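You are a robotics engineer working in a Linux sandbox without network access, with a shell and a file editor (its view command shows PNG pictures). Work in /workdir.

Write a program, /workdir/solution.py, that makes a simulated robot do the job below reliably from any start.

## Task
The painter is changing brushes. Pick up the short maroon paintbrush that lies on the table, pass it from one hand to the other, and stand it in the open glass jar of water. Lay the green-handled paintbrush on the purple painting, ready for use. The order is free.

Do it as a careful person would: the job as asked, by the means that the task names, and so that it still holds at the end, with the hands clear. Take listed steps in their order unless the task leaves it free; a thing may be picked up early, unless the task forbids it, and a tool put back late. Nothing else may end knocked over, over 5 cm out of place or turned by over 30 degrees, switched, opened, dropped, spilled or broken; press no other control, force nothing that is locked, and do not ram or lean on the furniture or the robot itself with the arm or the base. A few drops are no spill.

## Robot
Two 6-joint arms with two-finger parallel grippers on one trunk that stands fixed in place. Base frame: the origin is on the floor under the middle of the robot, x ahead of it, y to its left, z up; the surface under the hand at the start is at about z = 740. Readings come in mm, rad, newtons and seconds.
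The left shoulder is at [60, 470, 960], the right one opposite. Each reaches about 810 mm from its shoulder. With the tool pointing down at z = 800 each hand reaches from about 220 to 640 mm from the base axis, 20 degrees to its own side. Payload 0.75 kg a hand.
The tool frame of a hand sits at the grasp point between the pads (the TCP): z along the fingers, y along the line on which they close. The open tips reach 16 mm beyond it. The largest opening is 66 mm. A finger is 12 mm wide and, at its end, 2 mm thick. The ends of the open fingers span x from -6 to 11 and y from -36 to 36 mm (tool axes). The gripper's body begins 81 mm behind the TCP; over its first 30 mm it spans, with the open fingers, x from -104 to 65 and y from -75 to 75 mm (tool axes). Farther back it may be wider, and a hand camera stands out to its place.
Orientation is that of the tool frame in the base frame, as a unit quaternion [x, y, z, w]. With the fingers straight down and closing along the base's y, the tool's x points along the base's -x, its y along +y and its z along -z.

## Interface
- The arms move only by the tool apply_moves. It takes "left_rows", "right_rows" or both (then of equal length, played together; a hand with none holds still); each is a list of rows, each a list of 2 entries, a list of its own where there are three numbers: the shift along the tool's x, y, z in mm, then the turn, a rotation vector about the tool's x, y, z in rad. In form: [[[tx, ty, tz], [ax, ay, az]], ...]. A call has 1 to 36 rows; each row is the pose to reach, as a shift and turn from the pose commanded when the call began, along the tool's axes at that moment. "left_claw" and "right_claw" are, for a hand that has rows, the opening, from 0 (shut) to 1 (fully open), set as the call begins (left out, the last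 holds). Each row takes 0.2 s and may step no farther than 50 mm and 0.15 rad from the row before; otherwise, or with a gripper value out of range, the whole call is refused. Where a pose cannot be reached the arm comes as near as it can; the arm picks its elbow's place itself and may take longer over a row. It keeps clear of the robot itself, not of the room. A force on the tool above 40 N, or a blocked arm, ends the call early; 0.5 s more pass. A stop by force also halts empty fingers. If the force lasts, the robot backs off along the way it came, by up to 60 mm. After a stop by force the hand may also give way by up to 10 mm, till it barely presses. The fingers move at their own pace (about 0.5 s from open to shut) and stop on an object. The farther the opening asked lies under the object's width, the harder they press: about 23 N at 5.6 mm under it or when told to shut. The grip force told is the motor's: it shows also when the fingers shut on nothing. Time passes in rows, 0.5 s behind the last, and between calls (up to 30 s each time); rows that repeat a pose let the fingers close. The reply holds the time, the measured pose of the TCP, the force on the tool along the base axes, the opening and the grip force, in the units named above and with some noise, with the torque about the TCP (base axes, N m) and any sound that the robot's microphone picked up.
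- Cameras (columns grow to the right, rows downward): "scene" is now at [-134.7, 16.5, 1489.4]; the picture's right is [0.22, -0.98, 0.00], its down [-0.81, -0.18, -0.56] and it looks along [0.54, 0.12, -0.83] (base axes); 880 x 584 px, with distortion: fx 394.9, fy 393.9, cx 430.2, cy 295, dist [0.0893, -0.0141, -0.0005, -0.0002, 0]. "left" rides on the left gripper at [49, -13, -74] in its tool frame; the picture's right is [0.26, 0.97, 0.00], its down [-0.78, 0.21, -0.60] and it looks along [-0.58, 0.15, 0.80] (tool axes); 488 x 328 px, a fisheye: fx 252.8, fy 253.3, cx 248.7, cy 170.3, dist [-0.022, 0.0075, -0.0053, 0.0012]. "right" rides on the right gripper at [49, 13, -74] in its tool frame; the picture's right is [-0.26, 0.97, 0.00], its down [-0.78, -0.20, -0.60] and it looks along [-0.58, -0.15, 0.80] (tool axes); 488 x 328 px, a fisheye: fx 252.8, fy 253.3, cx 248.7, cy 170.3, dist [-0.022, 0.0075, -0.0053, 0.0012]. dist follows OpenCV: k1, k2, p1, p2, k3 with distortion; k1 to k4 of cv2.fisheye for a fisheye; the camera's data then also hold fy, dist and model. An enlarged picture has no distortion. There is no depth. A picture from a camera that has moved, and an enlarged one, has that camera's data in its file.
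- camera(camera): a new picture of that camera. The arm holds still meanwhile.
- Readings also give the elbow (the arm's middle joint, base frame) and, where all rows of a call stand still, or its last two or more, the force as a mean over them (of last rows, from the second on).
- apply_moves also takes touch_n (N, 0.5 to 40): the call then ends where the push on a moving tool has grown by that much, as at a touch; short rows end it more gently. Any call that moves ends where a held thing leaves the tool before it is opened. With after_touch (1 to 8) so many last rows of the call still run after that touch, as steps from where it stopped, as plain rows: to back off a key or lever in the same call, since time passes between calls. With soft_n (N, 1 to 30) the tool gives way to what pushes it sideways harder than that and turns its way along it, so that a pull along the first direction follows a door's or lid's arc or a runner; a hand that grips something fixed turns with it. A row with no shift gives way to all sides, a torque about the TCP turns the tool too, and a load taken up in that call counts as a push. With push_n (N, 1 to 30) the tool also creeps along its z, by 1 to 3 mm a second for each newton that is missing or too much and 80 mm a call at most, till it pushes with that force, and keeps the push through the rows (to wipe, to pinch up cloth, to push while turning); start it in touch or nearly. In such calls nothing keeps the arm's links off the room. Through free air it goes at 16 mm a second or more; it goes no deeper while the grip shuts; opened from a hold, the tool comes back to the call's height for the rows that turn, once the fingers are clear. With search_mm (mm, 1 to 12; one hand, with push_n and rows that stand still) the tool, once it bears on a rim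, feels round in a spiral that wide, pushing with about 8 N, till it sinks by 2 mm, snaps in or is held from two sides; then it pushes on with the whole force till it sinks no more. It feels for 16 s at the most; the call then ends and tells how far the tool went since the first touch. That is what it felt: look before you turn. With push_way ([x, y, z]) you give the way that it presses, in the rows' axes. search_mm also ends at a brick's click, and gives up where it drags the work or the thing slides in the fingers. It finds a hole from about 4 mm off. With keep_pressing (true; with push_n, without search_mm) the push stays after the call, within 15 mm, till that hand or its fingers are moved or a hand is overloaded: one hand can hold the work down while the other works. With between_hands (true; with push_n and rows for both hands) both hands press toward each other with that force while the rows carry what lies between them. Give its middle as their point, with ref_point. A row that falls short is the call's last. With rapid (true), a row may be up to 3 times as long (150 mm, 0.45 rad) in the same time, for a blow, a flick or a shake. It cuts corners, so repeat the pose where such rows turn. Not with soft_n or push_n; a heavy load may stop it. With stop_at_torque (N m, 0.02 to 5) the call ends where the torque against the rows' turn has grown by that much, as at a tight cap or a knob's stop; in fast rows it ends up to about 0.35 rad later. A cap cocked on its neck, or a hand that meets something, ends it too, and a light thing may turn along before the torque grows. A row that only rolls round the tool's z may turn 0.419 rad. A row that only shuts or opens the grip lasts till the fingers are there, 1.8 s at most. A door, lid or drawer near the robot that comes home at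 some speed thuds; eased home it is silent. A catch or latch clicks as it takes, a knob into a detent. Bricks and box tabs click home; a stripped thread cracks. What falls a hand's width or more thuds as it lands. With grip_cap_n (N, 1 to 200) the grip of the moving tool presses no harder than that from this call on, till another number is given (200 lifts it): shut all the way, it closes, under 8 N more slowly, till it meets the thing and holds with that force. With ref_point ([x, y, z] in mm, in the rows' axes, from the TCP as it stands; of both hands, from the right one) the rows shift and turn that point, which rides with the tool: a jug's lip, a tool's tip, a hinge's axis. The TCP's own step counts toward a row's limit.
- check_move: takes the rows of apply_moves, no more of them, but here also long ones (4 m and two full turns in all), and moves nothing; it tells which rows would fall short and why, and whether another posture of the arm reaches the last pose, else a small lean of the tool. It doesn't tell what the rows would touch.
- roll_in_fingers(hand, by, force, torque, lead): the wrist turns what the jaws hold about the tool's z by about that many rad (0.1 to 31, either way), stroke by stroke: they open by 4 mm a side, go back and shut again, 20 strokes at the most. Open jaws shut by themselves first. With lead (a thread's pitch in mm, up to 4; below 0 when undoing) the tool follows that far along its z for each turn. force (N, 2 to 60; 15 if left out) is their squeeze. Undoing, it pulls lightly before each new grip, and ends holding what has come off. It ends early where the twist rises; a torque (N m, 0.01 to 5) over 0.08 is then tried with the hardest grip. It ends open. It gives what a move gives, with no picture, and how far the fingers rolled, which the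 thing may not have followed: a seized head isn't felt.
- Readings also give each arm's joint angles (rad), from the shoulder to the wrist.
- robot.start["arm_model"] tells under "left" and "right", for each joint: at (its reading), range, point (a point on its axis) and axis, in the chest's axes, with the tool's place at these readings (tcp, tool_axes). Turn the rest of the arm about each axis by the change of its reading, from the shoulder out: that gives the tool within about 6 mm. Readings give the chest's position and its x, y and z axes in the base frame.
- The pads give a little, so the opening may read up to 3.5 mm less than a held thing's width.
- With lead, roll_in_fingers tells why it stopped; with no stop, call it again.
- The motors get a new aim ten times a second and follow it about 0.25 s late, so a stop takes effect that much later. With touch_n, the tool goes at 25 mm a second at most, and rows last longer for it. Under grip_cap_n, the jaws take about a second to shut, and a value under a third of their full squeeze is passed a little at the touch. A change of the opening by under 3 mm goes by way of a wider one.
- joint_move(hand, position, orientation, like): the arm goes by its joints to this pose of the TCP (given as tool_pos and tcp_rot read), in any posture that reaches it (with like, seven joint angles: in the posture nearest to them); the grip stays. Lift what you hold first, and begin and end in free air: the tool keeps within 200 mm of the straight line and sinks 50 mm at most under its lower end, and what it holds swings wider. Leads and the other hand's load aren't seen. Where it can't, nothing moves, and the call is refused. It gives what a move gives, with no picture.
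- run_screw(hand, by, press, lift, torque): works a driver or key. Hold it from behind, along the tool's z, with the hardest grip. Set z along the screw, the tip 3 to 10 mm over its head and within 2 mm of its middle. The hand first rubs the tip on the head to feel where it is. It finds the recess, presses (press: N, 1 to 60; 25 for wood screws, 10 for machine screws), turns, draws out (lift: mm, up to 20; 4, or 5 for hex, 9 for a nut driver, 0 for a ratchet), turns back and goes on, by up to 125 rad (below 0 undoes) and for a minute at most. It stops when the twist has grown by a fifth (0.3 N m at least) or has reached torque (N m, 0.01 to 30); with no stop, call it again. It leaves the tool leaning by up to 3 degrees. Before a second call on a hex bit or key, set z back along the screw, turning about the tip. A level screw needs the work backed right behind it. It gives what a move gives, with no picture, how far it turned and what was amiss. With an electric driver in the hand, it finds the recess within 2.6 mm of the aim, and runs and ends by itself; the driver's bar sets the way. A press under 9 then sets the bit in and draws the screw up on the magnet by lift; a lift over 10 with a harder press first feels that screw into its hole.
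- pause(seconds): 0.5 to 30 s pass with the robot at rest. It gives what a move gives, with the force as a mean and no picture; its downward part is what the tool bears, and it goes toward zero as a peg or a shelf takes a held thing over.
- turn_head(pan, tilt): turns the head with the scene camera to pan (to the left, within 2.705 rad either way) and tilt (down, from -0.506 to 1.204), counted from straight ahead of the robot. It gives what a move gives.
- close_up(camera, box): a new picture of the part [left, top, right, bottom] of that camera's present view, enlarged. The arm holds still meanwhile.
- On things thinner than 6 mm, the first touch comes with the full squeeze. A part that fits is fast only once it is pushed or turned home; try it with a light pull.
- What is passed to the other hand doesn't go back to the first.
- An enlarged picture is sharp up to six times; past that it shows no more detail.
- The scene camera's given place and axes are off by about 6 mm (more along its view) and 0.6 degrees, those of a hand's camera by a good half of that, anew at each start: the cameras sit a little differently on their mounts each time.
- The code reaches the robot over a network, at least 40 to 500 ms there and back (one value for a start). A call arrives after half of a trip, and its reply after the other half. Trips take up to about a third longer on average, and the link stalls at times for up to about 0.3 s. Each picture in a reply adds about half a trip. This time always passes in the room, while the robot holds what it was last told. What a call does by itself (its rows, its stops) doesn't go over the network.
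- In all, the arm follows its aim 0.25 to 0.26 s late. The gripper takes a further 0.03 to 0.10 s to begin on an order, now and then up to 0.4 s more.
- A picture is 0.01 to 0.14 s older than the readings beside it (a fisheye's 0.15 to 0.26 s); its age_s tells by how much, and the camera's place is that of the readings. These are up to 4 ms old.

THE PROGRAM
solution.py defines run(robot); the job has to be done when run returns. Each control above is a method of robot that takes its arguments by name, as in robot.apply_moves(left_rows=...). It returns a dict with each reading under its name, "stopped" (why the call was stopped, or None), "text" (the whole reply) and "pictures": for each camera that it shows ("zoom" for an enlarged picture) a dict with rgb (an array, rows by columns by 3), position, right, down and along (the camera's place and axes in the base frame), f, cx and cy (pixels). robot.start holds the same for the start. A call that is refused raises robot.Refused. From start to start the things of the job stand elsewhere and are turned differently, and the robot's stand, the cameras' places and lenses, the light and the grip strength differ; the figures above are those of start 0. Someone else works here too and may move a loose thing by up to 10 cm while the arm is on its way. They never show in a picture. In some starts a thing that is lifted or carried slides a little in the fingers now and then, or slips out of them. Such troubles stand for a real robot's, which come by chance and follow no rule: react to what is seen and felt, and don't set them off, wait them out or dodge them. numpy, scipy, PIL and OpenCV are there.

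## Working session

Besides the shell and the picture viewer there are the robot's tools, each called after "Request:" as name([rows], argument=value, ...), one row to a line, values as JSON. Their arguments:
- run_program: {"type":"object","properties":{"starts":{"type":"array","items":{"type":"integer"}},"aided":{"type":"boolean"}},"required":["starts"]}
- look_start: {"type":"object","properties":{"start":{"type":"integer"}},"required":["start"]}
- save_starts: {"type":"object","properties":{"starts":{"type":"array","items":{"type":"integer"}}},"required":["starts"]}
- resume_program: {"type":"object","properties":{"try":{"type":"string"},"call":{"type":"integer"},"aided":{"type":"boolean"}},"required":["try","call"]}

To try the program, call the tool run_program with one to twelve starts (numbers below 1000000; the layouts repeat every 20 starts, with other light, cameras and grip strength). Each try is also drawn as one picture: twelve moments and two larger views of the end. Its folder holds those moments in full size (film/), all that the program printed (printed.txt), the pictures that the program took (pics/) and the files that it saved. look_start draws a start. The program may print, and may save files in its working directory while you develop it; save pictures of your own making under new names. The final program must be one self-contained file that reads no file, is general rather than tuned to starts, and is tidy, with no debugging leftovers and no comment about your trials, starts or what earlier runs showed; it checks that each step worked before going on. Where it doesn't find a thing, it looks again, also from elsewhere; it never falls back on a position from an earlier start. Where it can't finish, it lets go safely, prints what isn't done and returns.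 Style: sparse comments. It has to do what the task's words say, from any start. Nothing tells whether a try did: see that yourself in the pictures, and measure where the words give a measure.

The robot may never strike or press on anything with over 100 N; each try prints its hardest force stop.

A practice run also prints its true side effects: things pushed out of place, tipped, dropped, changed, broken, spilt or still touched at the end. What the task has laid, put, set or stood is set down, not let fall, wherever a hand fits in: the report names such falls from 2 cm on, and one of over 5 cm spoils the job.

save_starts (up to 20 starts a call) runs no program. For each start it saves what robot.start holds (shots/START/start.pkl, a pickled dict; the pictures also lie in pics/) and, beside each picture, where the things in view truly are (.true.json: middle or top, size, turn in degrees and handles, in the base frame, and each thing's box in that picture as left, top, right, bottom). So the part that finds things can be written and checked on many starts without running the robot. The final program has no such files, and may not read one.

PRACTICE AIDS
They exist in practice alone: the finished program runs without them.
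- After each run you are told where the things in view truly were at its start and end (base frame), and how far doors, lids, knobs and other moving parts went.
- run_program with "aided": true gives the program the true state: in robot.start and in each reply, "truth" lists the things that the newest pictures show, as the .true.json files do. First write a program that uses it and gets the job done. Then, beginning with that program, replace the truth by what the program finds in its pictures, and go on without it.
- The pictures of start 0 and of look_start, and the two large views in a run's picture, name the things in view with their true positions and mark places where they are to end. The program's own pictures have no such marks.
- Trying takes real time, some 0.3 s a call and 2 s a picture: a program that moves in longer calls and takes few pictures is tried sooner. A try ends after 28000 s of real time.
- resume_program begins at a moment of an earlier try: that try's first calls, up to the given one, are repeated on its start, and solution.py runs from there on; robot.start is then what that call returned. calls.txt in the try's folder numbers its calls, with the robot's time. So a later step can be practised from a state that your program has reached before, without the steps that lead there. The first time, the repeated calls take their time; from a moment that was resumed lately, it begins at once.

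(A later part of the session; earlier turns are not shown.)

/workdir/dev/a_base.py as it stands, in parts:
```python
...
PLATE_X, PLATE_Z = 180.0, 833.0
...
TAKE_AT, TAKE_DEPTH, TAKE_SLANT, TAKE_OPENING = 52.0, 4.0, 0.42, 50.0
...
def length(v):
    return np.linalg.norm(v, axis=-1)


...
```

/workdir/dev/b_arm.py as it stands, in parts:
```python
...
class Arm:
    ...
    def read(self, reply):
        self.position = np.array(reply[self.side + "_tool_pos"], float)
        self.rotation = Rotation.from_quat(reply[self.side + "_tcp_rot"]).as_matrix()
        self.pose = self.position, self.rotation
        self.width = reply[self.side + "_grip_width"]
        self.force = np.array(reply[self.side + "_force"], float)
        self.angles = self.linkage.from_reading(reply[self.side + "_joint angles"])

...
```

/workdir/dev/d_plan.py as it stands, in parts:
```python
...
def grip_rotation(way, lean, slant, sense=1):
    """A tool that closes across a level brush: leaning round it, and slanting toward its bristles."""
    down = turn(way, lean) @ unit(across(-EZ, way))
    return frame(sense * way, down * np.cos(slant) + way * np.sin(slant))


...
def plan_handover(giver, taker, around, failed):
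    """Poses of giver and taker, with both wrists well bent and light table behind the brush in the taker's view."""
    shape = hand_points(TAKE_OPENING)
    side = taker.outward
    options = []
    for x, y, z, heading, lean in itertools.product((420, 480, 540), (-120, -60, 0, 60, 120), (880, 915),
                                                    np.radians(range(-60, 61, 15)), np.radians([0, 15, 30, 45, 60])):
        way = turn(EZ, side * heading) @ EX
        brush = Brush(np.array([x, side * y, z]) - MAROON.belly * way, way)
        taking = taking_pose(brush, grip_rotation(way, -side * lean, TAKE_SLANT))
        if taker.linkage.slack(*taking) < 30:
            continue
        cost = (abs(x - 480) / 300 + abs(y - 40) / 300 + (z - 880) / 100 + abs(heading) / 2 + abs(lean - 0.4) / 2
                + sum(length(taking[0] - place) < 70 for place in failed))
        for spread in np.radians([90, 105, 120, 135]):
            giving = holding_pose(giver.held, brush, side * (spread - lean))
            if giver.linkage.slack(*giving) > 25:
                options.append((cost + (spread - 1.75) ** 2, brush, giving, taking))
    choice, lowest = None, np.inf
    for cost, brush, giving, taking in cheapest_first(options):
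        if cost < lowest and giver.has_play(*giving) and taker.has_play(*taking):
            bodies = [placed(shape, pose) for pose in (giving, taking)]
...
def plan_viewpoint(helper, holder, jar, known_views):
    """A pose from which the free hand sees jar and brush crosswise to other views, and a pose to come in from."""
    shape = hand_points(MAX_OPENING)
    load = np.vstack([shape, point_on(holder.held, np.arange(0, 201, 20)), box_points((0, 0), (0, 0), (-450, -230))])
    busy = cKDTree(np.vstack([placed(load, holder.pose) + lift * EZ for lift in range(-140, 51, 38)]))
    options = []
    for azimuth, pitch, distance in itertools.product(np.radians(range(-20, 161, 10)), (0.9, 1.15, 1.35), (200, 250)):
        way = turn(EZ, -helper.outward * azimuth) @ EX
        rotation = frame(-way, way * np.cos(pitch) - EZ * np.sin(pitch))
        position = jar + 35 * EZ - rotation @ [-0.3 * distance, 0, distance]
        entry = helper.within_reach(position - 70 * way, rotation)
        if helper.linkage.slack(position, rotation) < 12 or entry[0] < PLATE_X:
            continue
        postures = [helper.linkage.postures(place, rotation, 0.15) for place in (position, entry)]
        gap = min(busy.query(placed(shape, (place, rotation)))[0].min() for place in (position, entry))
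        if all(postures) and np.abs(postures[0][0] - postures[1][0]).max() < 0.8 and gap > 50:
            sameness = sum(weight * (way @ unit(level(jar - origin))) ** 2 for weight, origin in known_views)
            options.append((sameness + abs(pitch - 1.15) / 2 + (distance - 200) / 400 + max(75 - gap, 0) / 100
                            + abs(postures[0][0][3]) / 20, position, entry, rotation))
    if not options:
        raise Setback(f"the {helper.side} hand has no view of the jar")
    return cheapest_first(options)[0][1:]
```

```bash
            if score < BRUSH_SEEN:
                raise Setback(f"the {taker.side} hand does not see the brush held out to it")
            taking, brush = taking_pose(seen, following(taking, brush, seen)[1] if back else taking[1]), seen
            if (np.abs(taker.rotation.T @ (taking[0] - taker.position)) < [7, 4, 2.5]).all():
                break
            taker.set_fingers(TAKE_OPENING)
            taker.steer(taking[0] - back * taking[1][:, 2], taking[1], 2 + back / 10)
            view, reach, spread = taker.look(point_on(brush, [-12, 100])), 18, 8
        else:
            raise Setback(f"the {taker.side} hand did not come round the brush")
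        taker.set_fingers(0)
        if not 3.5 < taker.width < 9:
            raise Setback(f"the {taker.side} fingers closed to {taker.width} mm, which is no sure hold")
        taker.kind, taker.held, self.receiver = MAROON, into_hand(brush, taking_pose(brush, taker.rotation)), taker
        giver.let_go(35, -70 * giver.aim[1][:, 2])
        giver.park()
        taker.rest()
        taker.check_hold()

    def stand_in_jar(self, arm):
        self.jar_has_moved()
        lean = plan_lean(arm, arm.held, self.jar)
        if lean is None:
            raise Setback(f"the {arm.side} arm does not reach the jar")
        position, rotation = dipping_pose(arm, arm.held, self.jar, RIM_Z + 45, lean)
        arm.travel(position, rotation, position[2] + 40)
        arm.check_hold()
        self.take_viewpoint(arm, [(1, self.table.origin)])
        for height, tolerance in ((RIM_Z + 22, 7), (RIM_Z - 25, 11)):
            for _ in range(4):
                brush = self.sight_over_jar(arm)
                if self.off_mouth(brush) < tolerance and abs(point_on(brush, MAROON.length)[2] - height) < 15:
                    break
                if height < RIM_Z and self.off_mouth(brush) > RIM_RADIUS:
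                    raise Setback("the brush has missed the jar's mouth")
                arm.steer(*dipping_pose(arm, arm.held, self.jar, height, lean), step=8)
            else:
                raise Setback("the brush does not come over the jar's mouth")
            arm.steer(*dipping_pose(arm, arm.held, self.jar, height - 50, lean), step=8)
        arm.feel_down(48)
        if point_on(from_hand(arm.held, arm.pose), MAROON.length)[2] > JAR_FLOOR_Z + 18:
            raise Setback("the brush does not go down to the jar's bottom")
        self.set_down.add(MAROON)
        arm.let_go(MAX_OPENING, 70 * EZ - 45 * arm.aim[1][:, 2])
        self.withdraw(self.other(arm))
        arm.rise(TRAVEL_Z + 40)

    def take_viewpoint(self, holder, known_views):
        helper = self.other(holder)
        position, entry, rotation = plan_viewpoint(helper, holder, self.jar, known_views)
        self.withdraw(helper)
        helper.swing(entry, rotation)
        helper.glide(position, rotation)

    def sight_over_jar(self, arm):
        """Locate the held brush relative to the jar from two sides."""
        helper = self.other(arm)
        arm.rest()
        guess = from_hand(arm.held, arm.pose)
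        scope = np.array([guess.butt, self.jar - 50 * EZ])
        sightings = self.sight_with_jar(self.close_up(scope, 30), guess, [0], 10)
        for _ in range(3):
            sightings += self.sight_with_jar(helper.look(scope, 45), guess, range(-16, 17, 8), 45)
            if len(sightings) > 1:
                brush = fit_brush(MAROON, sightings, guess, 12, 0.1)
                arm.held = into_hand(brush, arm.pose)
                return brush
            if self.jar_has_moved():
                raise Setback("the jar has shifted")
            self.take_viewpoint(arm, [(1, sighting.origin) for sighting in sightings] + [(0.8, helper.position)])
        raise Setback("brush and jar cannot be seen together from two sides")

    def sight_with_jar(self, view, guess, height_errors, camera_error):
        """The brush's sighting, if any, with the camera shifted so that it sees the jar in its known place."""
        jar_score, jar = find_jar(view, self.jar, 90, height_errors)
        score, _, sighting = sight_brush(view, MAROON, guess, 40, 15, 0.1)
        if jar_score < JAR_SEEN or score < BRUSH_SEEN or length(jar - self.jar) > camera_error:
            return []
        return [sighting._replace(origin=sighting.origin + self.jar - jar)]

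    def withdraw(self, arm):
        """Take an empty hand back from whatever it is at, and park it."""
        if not arm.parked:
            position, rotation = arm.aim
            pose = arm.within_reach(position - 60 * rotation[:, 2], rotation), rotation
            arm.set_fingers(max(arm.width, 35))
            if arm.can_follow(blend(arm.aim, pose)):
                arm.glide(*pose, 15)
            arm.park()

    def recover(self):
        for arm in sorted(self.arms, key=lambda arm: bool(arm.held)):
            arm.rest()
            if arm.held:
                with suppress(Setback):
                    arm.check_hold()
            if not arm.held:
                self.withdraw(arm)

    def step(self):
        """Do the next stage of the job; tells whether there was one."""
        arm = self.holder()
        if arm is None:
            self.survey()
            kinds = [kind for kind in self.undone if self.setbacks[kind] < PATIENCE]
            if not kinds:
                return False
            self.in_work = kinds[0]
            self.setbacks[self.in_work] += self.in_work in self.set_down
            self.fetch(self.in_work)
        elif self.setbacks[arm.kind] >= PATIENCE:
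            self.put_aside(arm)
        elif arm.kind is GREEN:
            self.lay_on_painting(arm)
        elif arm is self.receiver:
            self.stand_in_jar(arm)
        else:
            self.hand_over(arm)
        return True

    def run(self):
        upset = False
        while sum(self.setbacks.values()) < 2 * PATIENCE + 6:
            try:
                if upset:
                    self.recover()
                upset = False
                if not self.step():
                    break
            except (Setback, self.robot.Refused) as setback:
                print("Setback:", setback)
                self.setbacks[self.in_work] += 1
                upset = True
        if GREEN in self.undone:
            print("Not done: the green brush was not seen lying on the painting.")
        if MAROON in self.undone:
            print("Not done: the maroon brush was not seen standing in the jar.")
        if not self.undone:
            print("Done: the green brush lies on the painting and the maroon brush stands in the jar.")


def run(robot):
    Job(robot).run()
E
python3 - <<'E'
s=open('/workdir/dev/a_base.py').read()
s=s.replace("FINGER_TIP = 16.0\n","TABLE_MIDDLE, TABLE_HALF = np.array([490.0, 0.0, TABLE_Z]), (360, 750)\nFINGER_TIP = 16.0\n")
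s=s.replace("PATIENCE = 7\n","BRUSH_SEEN, JAR_SEEN, PAINTING_SEEN = 0.25, 0.24, 0.35\nPATIENCE = 7\n")
open('/workdir/dev/a_base.py','w').write(s)
s=open('/workdir/dev/e_job.py').read()
s=s.replace("self.table = self.jar = self.receiver = None","self.table = self.jar = self.painting = self.receiver = None")
s=s.replace('''            painting = self.search("painting", find_painting, PAINTING_SEEN)
            fit = [arm for arm in allowed if length(level(painting.centre''','''            self.painting = self.search("painting", find_painting, PAINTING_SEEN)
            fit = [arm for arm in allowed if length(level(self.painting.centre''')
open('/workdir/dev/e_job.py','w').write(s)
E
cat > dev/z_log.py <<'E'


import builtins, functools, pickle, time, traceback
np.set_printoptions(precision=1, suppress=True, linewidth=250)
LOG, PICS, STATE = [], [], dict(n=0, t=0, job=None)
def note(*a): LOG.append(f"[{STATE['n']} {STATE['t']:.0f}s] " + ' '.join(map(str, a)))
def print(*a): note('PRINT', *a); builtins.print(f"[{STATE['n']}]", *a)
def show(x):
    if isinstance(x, Brush): return f"B({x.butt},{100*x.way})"
    if isinstance(x, Sighting): return f"S({len(x.edges)},{x.places})"
    if isinstance(x, Painting): return f"P({x.centre},{100*x.axes[0]})"
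    if isinstance(x, Kind): return x.name[0]
    if isinstance(x, Arm): return x.side
    if isinstance(x, View): return f"pic{getattr(x,'number','')}"
    if isinstance(x, (Job, Mosaic, Surroundings)): return ''
    if isinstance(x, np.ndarray): return f"x{100*x[:,0]}z{100*x[:,2]}" if x.shape == (3, 3) else str(x)
    if isinstance(x, (tuple, list)): return '(' + ' '.join(map(show, x[:6])) + ')'
    return f"{x:.2f}" if isinstance(x, (float, np.floating)) else str(x)[:30]
DEPTH = [0]
def spy(f, name, quiet=False):
    @functools.wraps(f)
    def g(*a, **k):
        if name.startswith('Job'): note('>', name, *map(show, a[1:]))
        DEPTH[0] += quiet; t = time.process_time()
        try: r = f(*a, **k)
        finally: DEPTH[0] -= quiet
        if DEPTH[0] == 0:
            if name.startswith('Arm'):
                s = a[0]; note(name, s.side, 'at', s.position, 'lag', s.position - s.aim[0], 'w', s.width, 'F', s.force, 'q', s.angles[3:], '' if r is None else r, show(s.held) if 'hold' in name else '')
            elif r is not None: note(name, *[show(x) for x in a if isinstance(x, (View, Kind))], '->', show(r[:1] if name == 'plan_grasps' else r), f'{time.process_time()-t:.1f}s')
        return r
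    return g
for _n in 'find_jar find_painting find_lying sight_brush find_mount plan_grasps plan_handover plan_viewpoint plan_lean'.split():
    globals()[_n] = spy(globals()[_n], _n, True)
for _n in 'steer travel feel_down set_fingers check_hold let_go park'.split(): setattr(Arm, _n, spy(getattr(Arm, _n), 'Arm.' + _n))
for _n in 'survey fetch lay put_aside hand_over stand_in_jar sight_over_jar recover green_lies_on_painting maroon_stands_in_jar'.split():
    setattr(Job, _n, spy(getattr(Job, _n), 'Job.' + _n))
_init = View.__init__
def _numbered(self, picture): _init(self, picture); self.number = len(PICS) - 1
View.__init__ = _numbered
class Tap:
    def __init__(s, r): s.r = r; s.start = r.start; s.Refused = r.Refused
    def __getattr__(s, n):
        def f(**k):
            rep = getattr(s.r, n)(**k); STATE['n'] += 1; STATE['t'] = rep.get('time') or STATE['t']
            if 'head pan' in rep['text']:
                x = [l for l in rep['text'].split('head pan')[1].split('\n')[1:] if not l.startswith('stops so far')]
                if x: note('TEXT', n, x)
            if n in ('camera', 'close_up'):
                p = next(iter(rep['pictures'].values())); job = STATE['job']
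                PICS.append(dict(tag=str(len(PICS)), n=STATE['n'], cam=k['camera'], pic=dict(p, rgb=cv2.imencode('.png', p['rgb'])[1]),
                                 **{a.side: (*a.pose, a.width, a.lens.origin) for a in job.arms}))
            return rep
        return f
def run(robot):
    LOG.clear(); PICS.clear(); STATE.update(n=0, t=0)
    try:
        STATE['job'] = Job(Tap(robot)); STATE['job'].run()
    finally:
        note('cpu', time.process_time())
        open('out.txt', 'w').write('\n'.join(LOG) + '\n'); pickle.dump(PICS, open('log.pkl', 'wb'))
E
cat > dev/build.sh <<'E'
#!/bin/sh
cd /workdir/dev; cat a_base.py c_see.py b_arm.py d_plan.py e_job.py "$@" > ../solution.py; python3 -m py_compile ../solution.py; rm -rf ../__pycache__
E
chmod +x dev/build.sh; dev/build.sh z_log.py; sed -i "s/\['a_base','b_arm','c_see','d_plan'\]/['a_base','c_see','b_arm','d_plan','e_job']/; /^PICK_OPENING/d" dev/lib.py
cat > /tmp/g.py <<'E'
exec(open('/workdir/dev/lib.py').read())
import time,types
for s in range(20):
    st=start(s); T=truth(s); rb=types.SimpleNamespace(start=st); L,R=Arm(rb,'left'),Arm(rb,'right'); e={'T':T}
    if 'short maroon paintbrush' not in T: print(s,'no truth'); continue
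    jar=level(T['glass jar']['centre'] if 'glass jar' in T else T['brush jar']['top'])+RIM_Z*EZ
    A=Surroundings(View(st['pictures']['scene']),jar,RIM_Z); A.clutter=lambda p:np.mean((p[:,0]<230)|(p[:,1]<-350)|(length(level(p-jar))<60))
    b=tbrush(e,MAROON); t0=time.time(); g=plan_grasps(R,MAROON,b,A); t1=time.time()
    R.held=into_hand(b,g[0][1]); R.kind=MAROON
    try: gv,tk=plan_handover(R,L,A,[])
    except Setback as x: print(s,x); continue
    t2=time.time()
    L.held=into_hand(from_hand(R.held,gv),tk); lean=plan_lean(L,L.held,jar); L.pose=dipping_pose(L,L.held,jar,RIM_Z+40,lean)
    p,en,r=plan_viewpoint(R,L,jar,[(1,np.array([-135,0,1490]))]); t3=time.time(); p2,_,r2=plan_viewpoint(R,L,jar,[(1.8,p)])
    az=lambda p:round(np.degrees(np.arctan2(*(jar-p)[1::-1])))
    print(s,f'g{g[0][0]:.1f}',R.held.way.round(1),'give',gv[0].round(),gv[1][:,2],'take',tk[1][:,2],'lean',round(lean,2),'view',az(p),az(p2),f'{t1-t0:.1f} {t2-t1:.1f} {t3-t2:.1f}')
E
python3 /tmp/g.py
```

```text
0 g0.6 [ 1. -0.  0.] give [524.  53. 915.] [ 0.3  1.  -0. ] take [ 0.4 -0.1 -0.9] lean 0.0 view 90 40 0.1 1.8 0.1
1 g0.2 [ 1. -0.  0.] give [531.  55. 886.] [ 0.8  0.4 -0.5] take [-0.2 -0.6 -0.8] lean 0.0 view 80 140 0.1 1.1 0.1
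2 g0.0 [1. 0. 0.] give [470. 114. 883.] [ 0.8  0.5 -0.3] take [-0.  -0.5 -0.9] lean 0.0 view 90 10 0.1 1.0 0.2
3 g0.1 [ 1. -0.  0.] give [537. -11. 880.] [ 0.3  1.  -0. ] take [ 0.4 -0.1 -0.9] lean 0.0 view 80 150 0.1 0.6 0.1
4 g0.4 [-1.  -0.   0.2] give [ 478. -131.  883.] [ 0.2  1.  -0.3] take [ 0.4 -0.5 -0.8] lean 0.0 view 90 0 0.1 1.8 0.1
5 g0.0 [ 1. -0.  0.] give [470. 114. 918.] [ 0.8  0.5 -0.3] take [-0.  -0.5 -0.9] lean 0.0 view 90 10 0.1 1.6 0.2
6 g0.1 [1. 0. 0.] give [530.  54. 918.] [ 0.8  0.5 -0.3] take [-0.  -0.5 -0.9] lean 0.0 view 90 140 0.1 1.3 0.1
7 g0.0 [1. 0. 0.] give [470.  54. 915.] [0.9 0.5 0. ] take [ 0.2 -0.4 -0.9] lean 0.0 view 80 0 0.1 1.2 0.1
8 g1.2 [-1. -0. -0.] give [463. 127. 883.] [ 0.8  0.5 -0.3] take [-0.  -0.5 -0.9] lean 0.0 view 90 10 0.0 1.7 0.2
9 g0.0 [1. 0. 0.] give [534.  50. 915.] [ 0.5  0.9 -0. ] take [ 0.4 -0.2 -0.9] lean 0.0 view 90 130 0.1 1.6 0.1
10 g0.1 [ 1. -0.  0.] give [537.  49. 883.] [ 0.2  0.9 -0.3] take [ 0.3 -0.3 -0.9] lean 0.0 view 80 140 0.1 1.4 0.1
11 the arms have no common place for the hand-over
12 g1.1 [ 1.  -0.  -0.2] give [478. 102. 918.] [ 0.7  0.6 -0.3] take [-0.  -0.5 -0.9] lean 0.0 view 90 0 0.1 1.4 0.2
13 g2.5 [ 1. -0. -0.] give [540. -11. 883.] [-0.   1.  -0.3] take [ 0.4 -0.2 -0.9] lean 0.09 view 60 150 0.1 0.5 0.1
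14 g0.0 [ 1. -0.  0.] give [532.  52. 883.] [ 0.7  0.7 -0.3] take [ 0.1 -0.5 -0.9] lean 0.0 view 90 130 0.1 1.6 0.1
15 g0.0 [1. 0. 0.] give [470. 114. 883.] [ 0.8  0.5 -0.3] take [-0.  -0.5 -0.9] lean 0.0 view 90 10 0.1 0.8 0.2
16 g0.1 [-1. -0.  0.] give [537.  49. 883.] [ 0.2  0.9 -0.3] take [ 0.3 -0.3 -0.9] lean 0.0 view 80 140 0.1 0.5 0.1
17 g0.1 [ 1. -0.  0.] give [470. 114. 918.] [ 0.8  0.5 -0.3] take [-0.  -0.5 -0.9] lean 0.0 view 90 10 0.1 1.6 0.2
18 g0.1 [-1. -0.  0.] give [470. 114. 883.] [ 0.8  0.5 -0.3] take [-0.  -0.5 -0.9] lean 0.0 view 80 -10 0.1 1.0 0.2
19 g0.9 [ 1.  -0.  -0.2] give [ 494. -131.  883.] [-0.2  1.  -0.3] take [ 0.4 -0.5 -0.8] lean 0.0 view 90 0 0.1 1.5 0.2
```

```bash
cd /workdir; python3 - <<'E'
s=open('dev/d_plan.py').read()
s=s.replace('''    for x, y, z, heading, lean in itertools.product((420, 480, 540), (-120, -60, 0, 60, 120), (880, 915),
                                                    np.radians(range(-60, 61, 15)), np.radians([0, 15, 30, 45, 60])):''','''    for x, y, z, heading, lean, slant in itertools.product(
            (420, 480, 540), range(-120, 121, 60), (880, 915), np.radians(range(-60, 46, 15)),
            np.radians(range(0, 61, 15)), (TAKE_SLANT, 0.1)):''')
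s=s.replace("grip_rotation(way, -side * lean, TAKE_SLANT))\n        if taker","grip_rotation(way, -side * lean, slant))\n        if taker")
s=s.replace("                + sum(length(taking[0] - place)","                + 2 * (TAKE_SLANT - slant) + sum(length(taking[0] - place)")
s=s.replace("entry[0] < PLATE_X:","entry[0] < 100:")
open('dev/d_plan.py','w').write(s)
E
python3 /tmp/g.py | cut -c1-130 | sed -n '2p;4p;9p;12p;14p'; dev/build.sh z_log.py
```

```text
1 g0.2 [ 1. -0.  0.] give [531.  55. 886.] [ 0.8  0.4 -0.5] take [-0.2 -0.6 -0.8] lean 0.0 view 80 10 0.1 1.5 0.2
3 g0.1 [ 1. -0.  0.] give [537. -11. 880.] [ 0.3  1.  -0. ] take [ 0.4 -0.1 -0.9] lean 0.0 view 80 150 0.1 1.0 0.1
8 g1.2 [-1. -0. -0.] give [463. 127. 883.] [ 0.8  0.5 -0.3] take [-0.  -0.5 -0.9] lean 0.0 view 90 10 0.1 2.9 0.2
11 the arms have no common place for the hand-over
13 g2.5 [ 1. -0. -0.] give [540. -11. 883.] [-0.   1.  -0.3] take [ 0.4 -0.2 -0.9] lean 0.09 view 60 150 0.1 0.8 0.1
```

Request:
run_program(starts=[41,42,47])

```text
start 41: the program ran to its end; ended at 280 s after 209 calls; force stops 0; side effects: none; picture: runs/009_start41/film.png
truly, at the start (base frame, mm): short maroon paintbrush middle [484.0, -141.0, 744.0], turned -128.0 degrees; brush jar top [344.0, -83.0, 744.0], turned 89.0 degrees; flat paintbrush middle [328.0, 511.0, 747.0], turned 4.0 degrees; painted canvas panel middle [460.0, 230.0, 742.0], turned 180.0 degrees; glass jar middle [344.0, -83.0, 791.0], turned 89.0 degrees; sky blue paint pot middle [490.0, 469.0, 751.0], turned 116.0 degrees; mauve paint pot middle [532.0, 468.0, 751.0], turned 5.0 degrees; black paint pot middle [491.0, 511.0, 751.0], turned 5.0 degrees; pink paint pot middle [574.0, 467.0, 751.0], turned -32.0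 degrees; grey paint pot middle [533.0, 510.0, 751.0], turned -32.0 degrees; red paint pot middle [575.0, 509.0, 751.0], turned -69.0 degrees; paint palette middle [596.0, 488.0, 748.0], turned 179.0 degrees; ice blue paint pot middle [616.0, 466.0, 751.0], turned 116.0 degrees; coral paint pot middle [617.0, 508.0, 751.0], turned 5.0 degrees; violet paint pot middle [658.0, 465.0, 751.0], turned 42.0 degrees
truly, at the end (base frame, mm): short maroon paintbrush middle [341.0, -64.0, 843.0], turned -81.0 degrees; brush jar top [344.0, -83.0, 744.0], turned 89.0 degrees; flat paintbrush middle [454.0, 239.0, 751.0], turned 44.0 degrees; painted canvas panel middle [461.0, 229.0, 742.0], turned 180.0 degrees; sky blue paint pot middle [490.0, 469.0, 751.0], turned 116.0 degrees; black paint pot middle [491.0, 511.0, 751.0], turned 5.0 degrees; mauve paint pot middle [532.0, 468.0, 751.0], turned 5.0 degrees; grey paint pot middle [533.0, 510.0, 751.0], turned -32.0 degrees; paint rag middle [467.0, 679.0, 749.0], its own corners [[536.0, 772.0, 743.0], [401.0, 778.0, 755.0], [401.0, 583.0, 754.0], [539.0, 584.0, 750.0]], 63% lying open; pink paint pot middle [574.0, 467.0, 751.0], turned -32.0 degrees; red paint pot middle [575.0, 509.0, 751.0], turned -69.0 degrees
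[209] Done: the green brush lies on the painting and the maroon brush stands in the jar.

start 42: the program ran to its end; ended at 287 s after 218 calls; force stops 0; side effects: none; picture: runs/009_start42/film.png
truly, at the start (base frame, mm): short maroon paintbrush middle [448.0, -269.0, 744.0], turned -136.0 degrees; brush jar top [521.0, -51.0, 744.0], turned -65.0 degrees; flat paintbrush middle [357.0, 589.0, 747.0], turned 69.0 degrees; painted canvas panel middle [560.0, 230.0, 742.0], turned -180.0 degrees; glass jar middle [521.0, -51.0, 791.0], turned -65.0 degrees; sky blue paint pot middle [590.0, 469.0, 751.0], turned 116.0 degrees; black paint pot middle [591.0, 511.0, 751.0], turned 5.0 degrees; mauve paint pot middle [632.0, 468.0, 751.0], turned 5.0 degrees; grey paint pot middle [633.0, 510.0, 751.0], turned -32.0 degrees; pink paint pot middle [674.0, 467.0, 751.0], turned -32.0 degrees
truly, at the end (base frame, mm): short maroon paintbrush middle [536.0, -63.0, 841.0], turned 144.0 degrees; brush jar top [521.0, -51.0, 744.0], turned -65.0 degrees; flat paintbrush middle [549.0, 227.0, 751.0], turned 62.0 degrees; painted canvas panel middle [557.0, 231.0, 742.0], turned -180.0 degrees; sky blue paint pot middle [590.0, 469.0, 751.0], turned 116.0 degrees; black paint pot middle [591.0, 511.0, 751.0], turned 5.0 degrees
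[218] Done: the green brush lies on the painting and the maroon brush stands in the jar.

start 47: the program ran to its end; ended at 295 s after 207 calls; force stops 0; side effects: none; picture: runs/009_start47/film.png
truly, at the start (base frame, mm): short maroon paintbrush middle [311.0, -128.0, 744.0], turned -147.0 degrees; brush jar top [557.0, -21.0, 744.0], turned 25.0 degrees; flat paintbrush middle [287.0, 146.0, 747.0], turned -115.0 degrees; painted canvas panel middle [510.0, 230.0, 742.0], turned 180.0 degrees; glass jar middle [557.0, -21.0, 791.0], turned 25.0 degrees; sky blue paint pot middle [540.0, 469.0, 751.0], turned 116.0 degrees; lid middle [700.0, -150.0, 747.0], turned 180.0 degrees; mauve paint pot middle [582.0, 468.0, 751.0], turned 5.0 degrees; black paint pot middle [541.0, 511.0, 751.0], turned 5.0 degrees
truly, at the end (base frame, mm): short maroon paintbrush middle [576.0, -24.0, 841.0], turned 175.0 degrees; brush jar top [557.0, -21.0, 744.0], turned 25.0 degrees; flat paintbrush middle [510.0, 226.0, 751.0], turned -119.0 degrees; painted canvas panel middle [510.0, 230.0, 742.0], turned 180.0 degrees; sky blue paint pot middle [540.0, 469.0, 751.0], turned 116.0 degrees; black paint pot middle [541.0, 511.0, 751.0], turned 5.0 degrees; mauve paint pot middle [582.0, 468.0, 751.0], turned 5.0 degrees; grey paint pot middle [583.0, 510.0, 751.0], turned -32.0 degrees; paint rag middle [517.0, 679.0, 749.0], its own corners [[586.0, 772.0, 743.0], [451.0, 778.0, 755.0], [451.0, 583.0, 754.0], [589.0, 584.0, 750.0]], 63% lying open
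[207] Done: the green brush lies on the painting and the maroon brush stands in the jar.
```

```bash
cd /workdir; sed 's/  */ /g; s/\[ /[/g' runs/009_start41/out.txt | grep -v -E "park|set_fingers" | cut -c1-190
```

```text
[0 0s] find_mount pic-1 -> (0.96 [50. -12.6 -70.7]) 0.2s
[0 0s] find_mount pic-1 -> (1.00 [49.3 13. -77.6]) 0.2s
[0 0s] > Job.survey
[14 16s] find_jar -> (0.43 [334. -74. 842.]) 3.8s
[14 16s] > Job.fetch g
[14 16s] find_lying g -> (0.46 B([199.5 516. 747. ],[99.8 5.6 0. ])) 1.6s
[14 16s] find_painting -> (0.77 P([454. 240. 744.],[0. 100. 0.])) 0.2s
[14 16s] plan_grasps g -> ((0.11 ([334.3 523.6 756. ] x[-99.8 -5.6 0. ]z[0. 0. -100.]))) 0.1s
[14 16s] plan_grasps g -> ((0.11 ([334.3 523.6 756. ] x[-99.8 -5.6 0. ]z[0. 0. -100.]))) 0.1s
[16 27s] Arm.travel left at [230.4 517.6 907.9] lag [0.4 0.6 0.9] w 66.0 F [0.1 1.1 7.3] q [0. 1.1 0.2] 
[17 27s] find_jar pic3 -> (0.46 [334. -74. 842.]) 0.2s
[18 27s] find_mount pic4 -> (1.00 [50.1 -12.7 -70.7]) 0.2s
[18 27s] find_lying pic4 g -> (0.87 B([206.8 502.8 750.4],[99.6 8.3 -2.6])) 0.6s
[18 27s] find_jar pic4 -> (0.00 [259. -149. 834.]) 0.2s
[18 27s] plan_grasps g -> ((0.01 ([341.3 514. 755.8] x[-99.7 -8.3 0. ]z[0. 0. -100.]))) 0.1s
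[24 36s] Arm.steer left at [341. 514.4 779.8] lag [0. 1. 0.3] w 40.1 F [4.5 0. 5.7] q [-0. 0.5 0.1] 
[25 36s] sight_brush pic5 g -> (0.45 B([207.1 500.7 747.3],[99.6 8.5 -1.7]) S(108,[173.])) 0.1s
[37 49s] Arm.feel_down left at [340.4 511.7 756.1] lag [-1.1 0.5 -3.9] w 32.2 F [0.6 2.1 -3.6] q [-0. 0.5 0.1] True 
[41 54s] Arm.steer left at [334.6 510.4 785.6] lag [-6.9 -0.8 -9.4] w 12.0 F [1.8 0.9 -10.7] q [-0. 0.6 0.1] 
[42 54s] sight_brush pic6 g -> (0.30 B([200.4 500.7 785.8],[99.5 6.5 -7.6]) S(91,[173.])) 0.1s
[42 54s] Arm.check_hold left at [334.6 510.4 785.6] lag [-6.9 -0.8 -9.4] w 12.0 F [1.8 0.9 -10.7] q [-0. 0.6 0.1] B([135. -0. 5.5],[-100. 0. 2.6])
[43 54s] find_painting pic7 -> (0.79 P([448. 240. 744.],[0. 100. 0.])) 0.2s
[46 60s] find_painting pic8 -> (0.70 P([448. 240. 744.],[0. 100. 0.])) 0.1s
[46 60s] > Job.lay left ([458.4 250.4 760. ] x[-70.7 -70.7 -2.6]z[1.8 1.8 -100. ])
[47 60s] sight_brush pic9 g -> (0.28 B([359.7 159.6 786.1],[70.5 70.9 1.2]) S(91,[])) 0.1s
[47 60s] Arm.check_hold left at [453.7 254. 796.1] lag [-4.7 3.6 -6.9] w 12.0 F [-14.9 8.2 1.5] q [0. 0.9 -1.3] B([135. -0. 5.5],[-100. 0. 2.6])
[49 63s] Arm.steer left at [457.9 251.1 776.4] lag [-5.3 4.2 -6.5] w 12.0 F [-12.5 8.8 4.2] q [0. 0.9 -1.3] 
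[58 72s] Arm.feel_down left at [460.7 248.3 760.2] lag [-2.5 1.4 -6.2] w 12.0 F [-7.6 5. 2.1] q [0. 0.8 -1.3] True 
[62 78s] Arm.let_go left at [454.4 252. 804.1] lag [-8.8 5.1 -22.3] w 35.0 F [-2.5 1.4 -8.9] q [0. 1. -1.3] 
[62 78s] > Job.survey
[71 89s] find_jar -> (0.43 [334. -74. 842.]) 3.6s
[71 89s] > Job.green_lies_on_painting
[71 89s] find_painting -> (0.77 P([454. 240. 744.],[0. 100. 0.])) 0.3s
[72 89s] find_lying pic13 g -> (0.91 B([362.5 164.4 747. ],[71.9 69.5 0. ])) 0.5s
[72 89s] Job.green_lies_on_painting -> True 0.8s
[72 89s] > Job.fetch m
[72 89s] find_lying m -> (0.96 B([533.3 -49.6 744.5],[-60.9 -79.3 0. ])) 1.0s
[72 89s] plan_lean -> 0.00 0.0s
[72 89s] plan_lean -> 0.00 0.0s
[72 89s] plan_grasps m -> () 0.0s
[72 89s] plan_grasps m -> ((0.31 ([455.3 -151.1 756. ] x[-60.9 -79.3 0. ]z[0. 0. -100.]))) 0.1s
[72 89s] plan_grasps m -> ((0.31 ([455.3 -151.1 756. ] x[-60.9 -79.3 0. ]z[0. 0. -100.]))) 0.1s
[74 100s] Arm.travel right at [443.7 -167.1 903.5] lag [-0. -1. -3.5] w 66.0 F [2.4 0.8 5.5] q [0. 1.3 -0.2] 
[75 100s] find_jar pic14 -> (0.46 [334. -74. 842.]) 0.2s
[76 100s] find_mount pic15 -> (0.99 [49.4 12.8 -77.6]) 0.1s
[76 100s] find_lying pic15 m -> (0.79 B([546.9 -62.9 742.7],[-63.8 -77. 0.7])) 0.7s
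[76 100s] find_jar pic15 -> (0.48 [346. -78. 842.]) 0.1s
[76 100s] plan_grasps m -> ((0.21 ([465.3 -161.5 755.1] x[-63.8 -77. 0. ]z[0. 0. -100.]))) 0.1s
[83 110s] Arm.steer right at [463.2 -162.6 778.6] lag [-4. -1.5 -4.7] w 40.1 F [-6.8 -3.9 4.7] q [-0. 1.1 -0.2] 
[84 110s] sight_brush pic16 m -> (0.69 B([547.1 -65.5 742.6],[-64. -76.8 0.7]) S(157,[154.])) 0.1s
[97 123s] Arm.feel_down right at [466.2 -163.6 756.1] lag [-2.9 -1.3 -4.7] w 27.1 F [-4.5 -2.6 7.3] q [-0. 1. -0.2] True 
[103 131s] Arm.steer right at [466. -163.6 790. ] lag [-8.3 -6.5 -26.6] w 7.9 F [-0.8 -1.7 -8.5] q [0. 1.1 -0.2] 
[104 131s] sight_brush pic17 m -> (0.52 B([546.7 -67.2 775.6],[-64.3 -76.6 1.7]) S(137,[154.])) 0.1s
[104 131s] Arm.check_hold right at [466. -163.6 790. ] lag [-8.3 -6.5 -26.6] w 7.9 F [-0.8 -1.7 -8.5] q [0. 1.1 -0.2] B([-128. -0. 12.4],[100. 0. -0.7])
[104 131s] > Job.hand_over right
[105 131s] find_jar pic18 -> (0.46 [334. -74. 842.]) 0.2s
[105 131s] plan_handover -> (([540.1 -10. 885.7] x[100. 0.6 -0.4]z[-0.7 86.6 -50. ]) ([462.4 1.8 883.2] x[91.3 20.4 35.3]z[40.8 -45.7 -79.1])) 1.4s
[110 148s] Arm.travel right at [538. -10.7 879. ] lag [-2.1 -0.7 -6.7] w 7.9 F [2.7 1.5 4.9] q [-2. -1. -0.1] 
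[111 148s] sight_brush pic19 m -> (0.44 B([407.3 -4.2 877.1],[99.9 2.8 -3. ]) S(81,[0. 154.])) 0.1s
[111 148s] Arm.check_hold right at [538. -10.7 879. ] lag [-2.1 -0.7 -6.7] w 7.9 F [2.7 1.5 4.9] q [-2. -1. -0.1] B([-128. -0. 12.4],[100. 0. -0.7])
[113 157s] Arm.travel left at [426.9 37.7 937.4] lag [-0.8 0.8 -2.8] w 66.0 F [3.1 -3. 6.5] q [0. 0.5 2.1] 
[114 157s] find_mount pic20 -> (0.96 [50.1 -12.8 -70.7]) 0.1s
[114 157s] sight_brush pic20 m -> (0.66 B([409. -6.1 872.1],[99.7 7.6 0.1]) S(153,[0])) 0.1s
[119 163s] Arm.steer left at [443.9 13.4 903.9] lag [-2.5 4.5 -9. ] w 49.9 F [-11.2 15.6 -1.2] q [0.2 0.5 1.9] 
[120 163s] sight_brush pic21 m -> (0.65 B([408.9 -6.5 871.8],[99.6 8.3 1.2]) S(145,[0])) 0.1s
[125 169s] Arm.steer left at [459. -1.5 876.2] lag [-4.4 3. -9.2] w 49.9 F [-12.8 14.7 0.9] q [0.2 0.5 1.9] 
[126 169s] sight_brush pic22 m -> (0.56 B([410.6 -7.3 869.2],[99.6 9.1 2.1]) S(148,[])) 0.1s
[129 172s] Arm.steer left at [461.4 -0.1 874.5] lag [-3.3 3.4 -7.9] w 49.9 F [-7.6 8.3 2.5] q [0.2 0.5 2. ] 
[130 172s] sight_brush pic23 m -> (0.66 B([403.2 -9.8 866.8],[99.6 8.4 1.1]) S(151,[0])) 0.1s
[137 180s] Arm.steer left at [452.8 -4.2 867.5] lag [-0.5 2.4 -11.7] w 49.9 F [-2. 1.9 -0.3] q [0.2 0.5 1.9] 
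[138 180s] sight_brush pic24 m -> (0.62 B([402.4 -10.4 865.3],[99.6 8.5 1. ]) S(141,[0])) 0.1s
[143 188s] Arm.let_go right at [536.6 -70.7 889.6] lag [-4. -0.1 -31.1] w 34.8 F [19.3 10.7 -6.9] q [-2. -1. -0.1] 
[151 202s] sight_brush pic25 m -> (0.61 B([401.8 -11.2 860.4],[99.6 9.1 1.5]) S(134,[0])) 0.1s
[151 202s] Arm.check_hold left at [452. -3.7 865.3] lag [-1.3 2.9 -13.9] w 5.3 F [-0.8 0.8 0.8] q [0.2 0.5 1.9] B([-47.9 -0.3 -16.2],[92.1 0.5 38.8])
[151 202s] > Job.stand_in_jar left
[152 202s] find_jar pic26 -> (0.46 [334. -74. 842.]) 0.2s
[152 202s] plan_lean -> 0.00 0.0s
[156 213s] Arm.travel left at [332.9 -70.8 1031.7] lag [0.6 -0.1 -4.9] w 5.3 F [2.7 -2.5 5.6] q [-0. 0. 0.] 
[157 213s] sight_brush pic27 m -> (0.46 B([336.6 -76. 1077.2],[-2.1 2. -100. ]) S(111,[0])) 0.1s
[157 213s] Arm.check_hold left at [332.9 -70.8 1031.7] lag [0.6 -0.1 -4.9] w 5.3 F [2.7 -2.5 5.6] q [-0. 0. 0.] B([-47.9 -0.3 -16.2],[92.1 0.5 38.8])
[157 213s] plan_viewpoint -> ([310.3 -208.4 1035. ] [298.1 -277.3 1035. ] x[-15.8 -89.9 -40.8]z[7.1 40.2 -91.3]) 0.2s
[162 222s] > Job.sight_over_jar left
[165 224s] find_jar pic28 -> (0.44 [334. -74. 842.]) 0.1s
[165 224s] sight_brush pic28 m -> (0.80 B([319. -63.7 1075.7],[5.4 -3.6 -99.8]) S(183,[0. 154.])) 0.1s
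[166 224s] find_jar pic29 -> (0.41 [345. -78. 842.]) 0.3s
[166 224s] sight_brush pic29 m -> (0.81 B([333.7 -76.5 1072.9],[5.5 4. -99.8]) S(198,[0. 154.])) 0.1s
[166 224s] Job.sight_over_jar -> B([324.7 -64.4 1073.4],[3.6 -3.4 -99.9]) 0.6s
[170 230s] Arm.steer left at [339.4 -77.8 966.7] lag [-3.2 2.5 -9.7] w 5.3 F [-7.9 14.5 0.9] q [0.1 -0. -0.1] 
[170 230s] > Job.sight_over_jar left
[172 232s] find_jar pic30 -> (0.35 [334. -74. 842.]) 0.1s
[172 232s] sight_brush pic30 m -> (0.74 B([327.9 -72.4 1015.4],[1.4 1.7 -100. ]) S(159,[0. 154.])) 0.1s
[173 232s] find_jar pic31 -> (0.39 [344. -79. 842.]) 0.3s
[173 232s] sight_brush pic31 m -> (0.81 B([342.2 -82.4 1013.1],[0.3 4.7 -99.9]) S(193,[0. 154.])) 0.1s
[173 232s] Job.sight_over_jar -> B([333.5 -73.3 1012.2],[-0.5 2. -100. ]) 0.6s
[177 237s] Arm.steer left at [340.7 -79.3 921.2] lag [-0.8 -0.1 -4.5] w 5.3 F [2.5 -3.7 5. ] q [0. -0.2 -0.1] 
[188 248s] Arm.feel_down left at [341.3 -79.2 899.3] lag [-0.2 -0. -3.9] w 5.3 F [0. -1.4 3.1] q [0. -0.2 -0. ] True 
[192 255s] Arm.let_go left at [324.3 -43.4 971.2] lag [1.1 -0.1 -22.1] w 66.0 F [6.7 -14.5 -5.6] q [-0. -0.1 0. ] 
[200 267s] > Job.survey
[207 275s] find_jar -> (0.40 [334. -74. 842.]) 3.6s
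[207 275s] > Job.green_lies_on_painting
[207 275s] find_painting -> (0.77 P([454. 240. 744.],[0. 100. 0.])) 0.3s
[208 275s] find_lying pic35 g -> (0.91 B([362.4 164.3 747. ],[71.9 69.5 0. ])) 0.5s
[208 275s] Job.green_lies_on_painting -> True 0.8s
[208 275s] > Job.maroon_stands_in_jar
[209 275s] sight_brush pic36 m -> (0.50 B([331.6 -38.8 939.8],[-2.2 -15.9 -98.7]) S(147,[0])) 0.1s
[209 275s] Job.maroon_stands_in_jar -> True 0.1s
[209 275s] PRINT Done: the green brush lies on the painting and the maroon brush stands in the jar.
[209 275s] cpu 25.978907884
```

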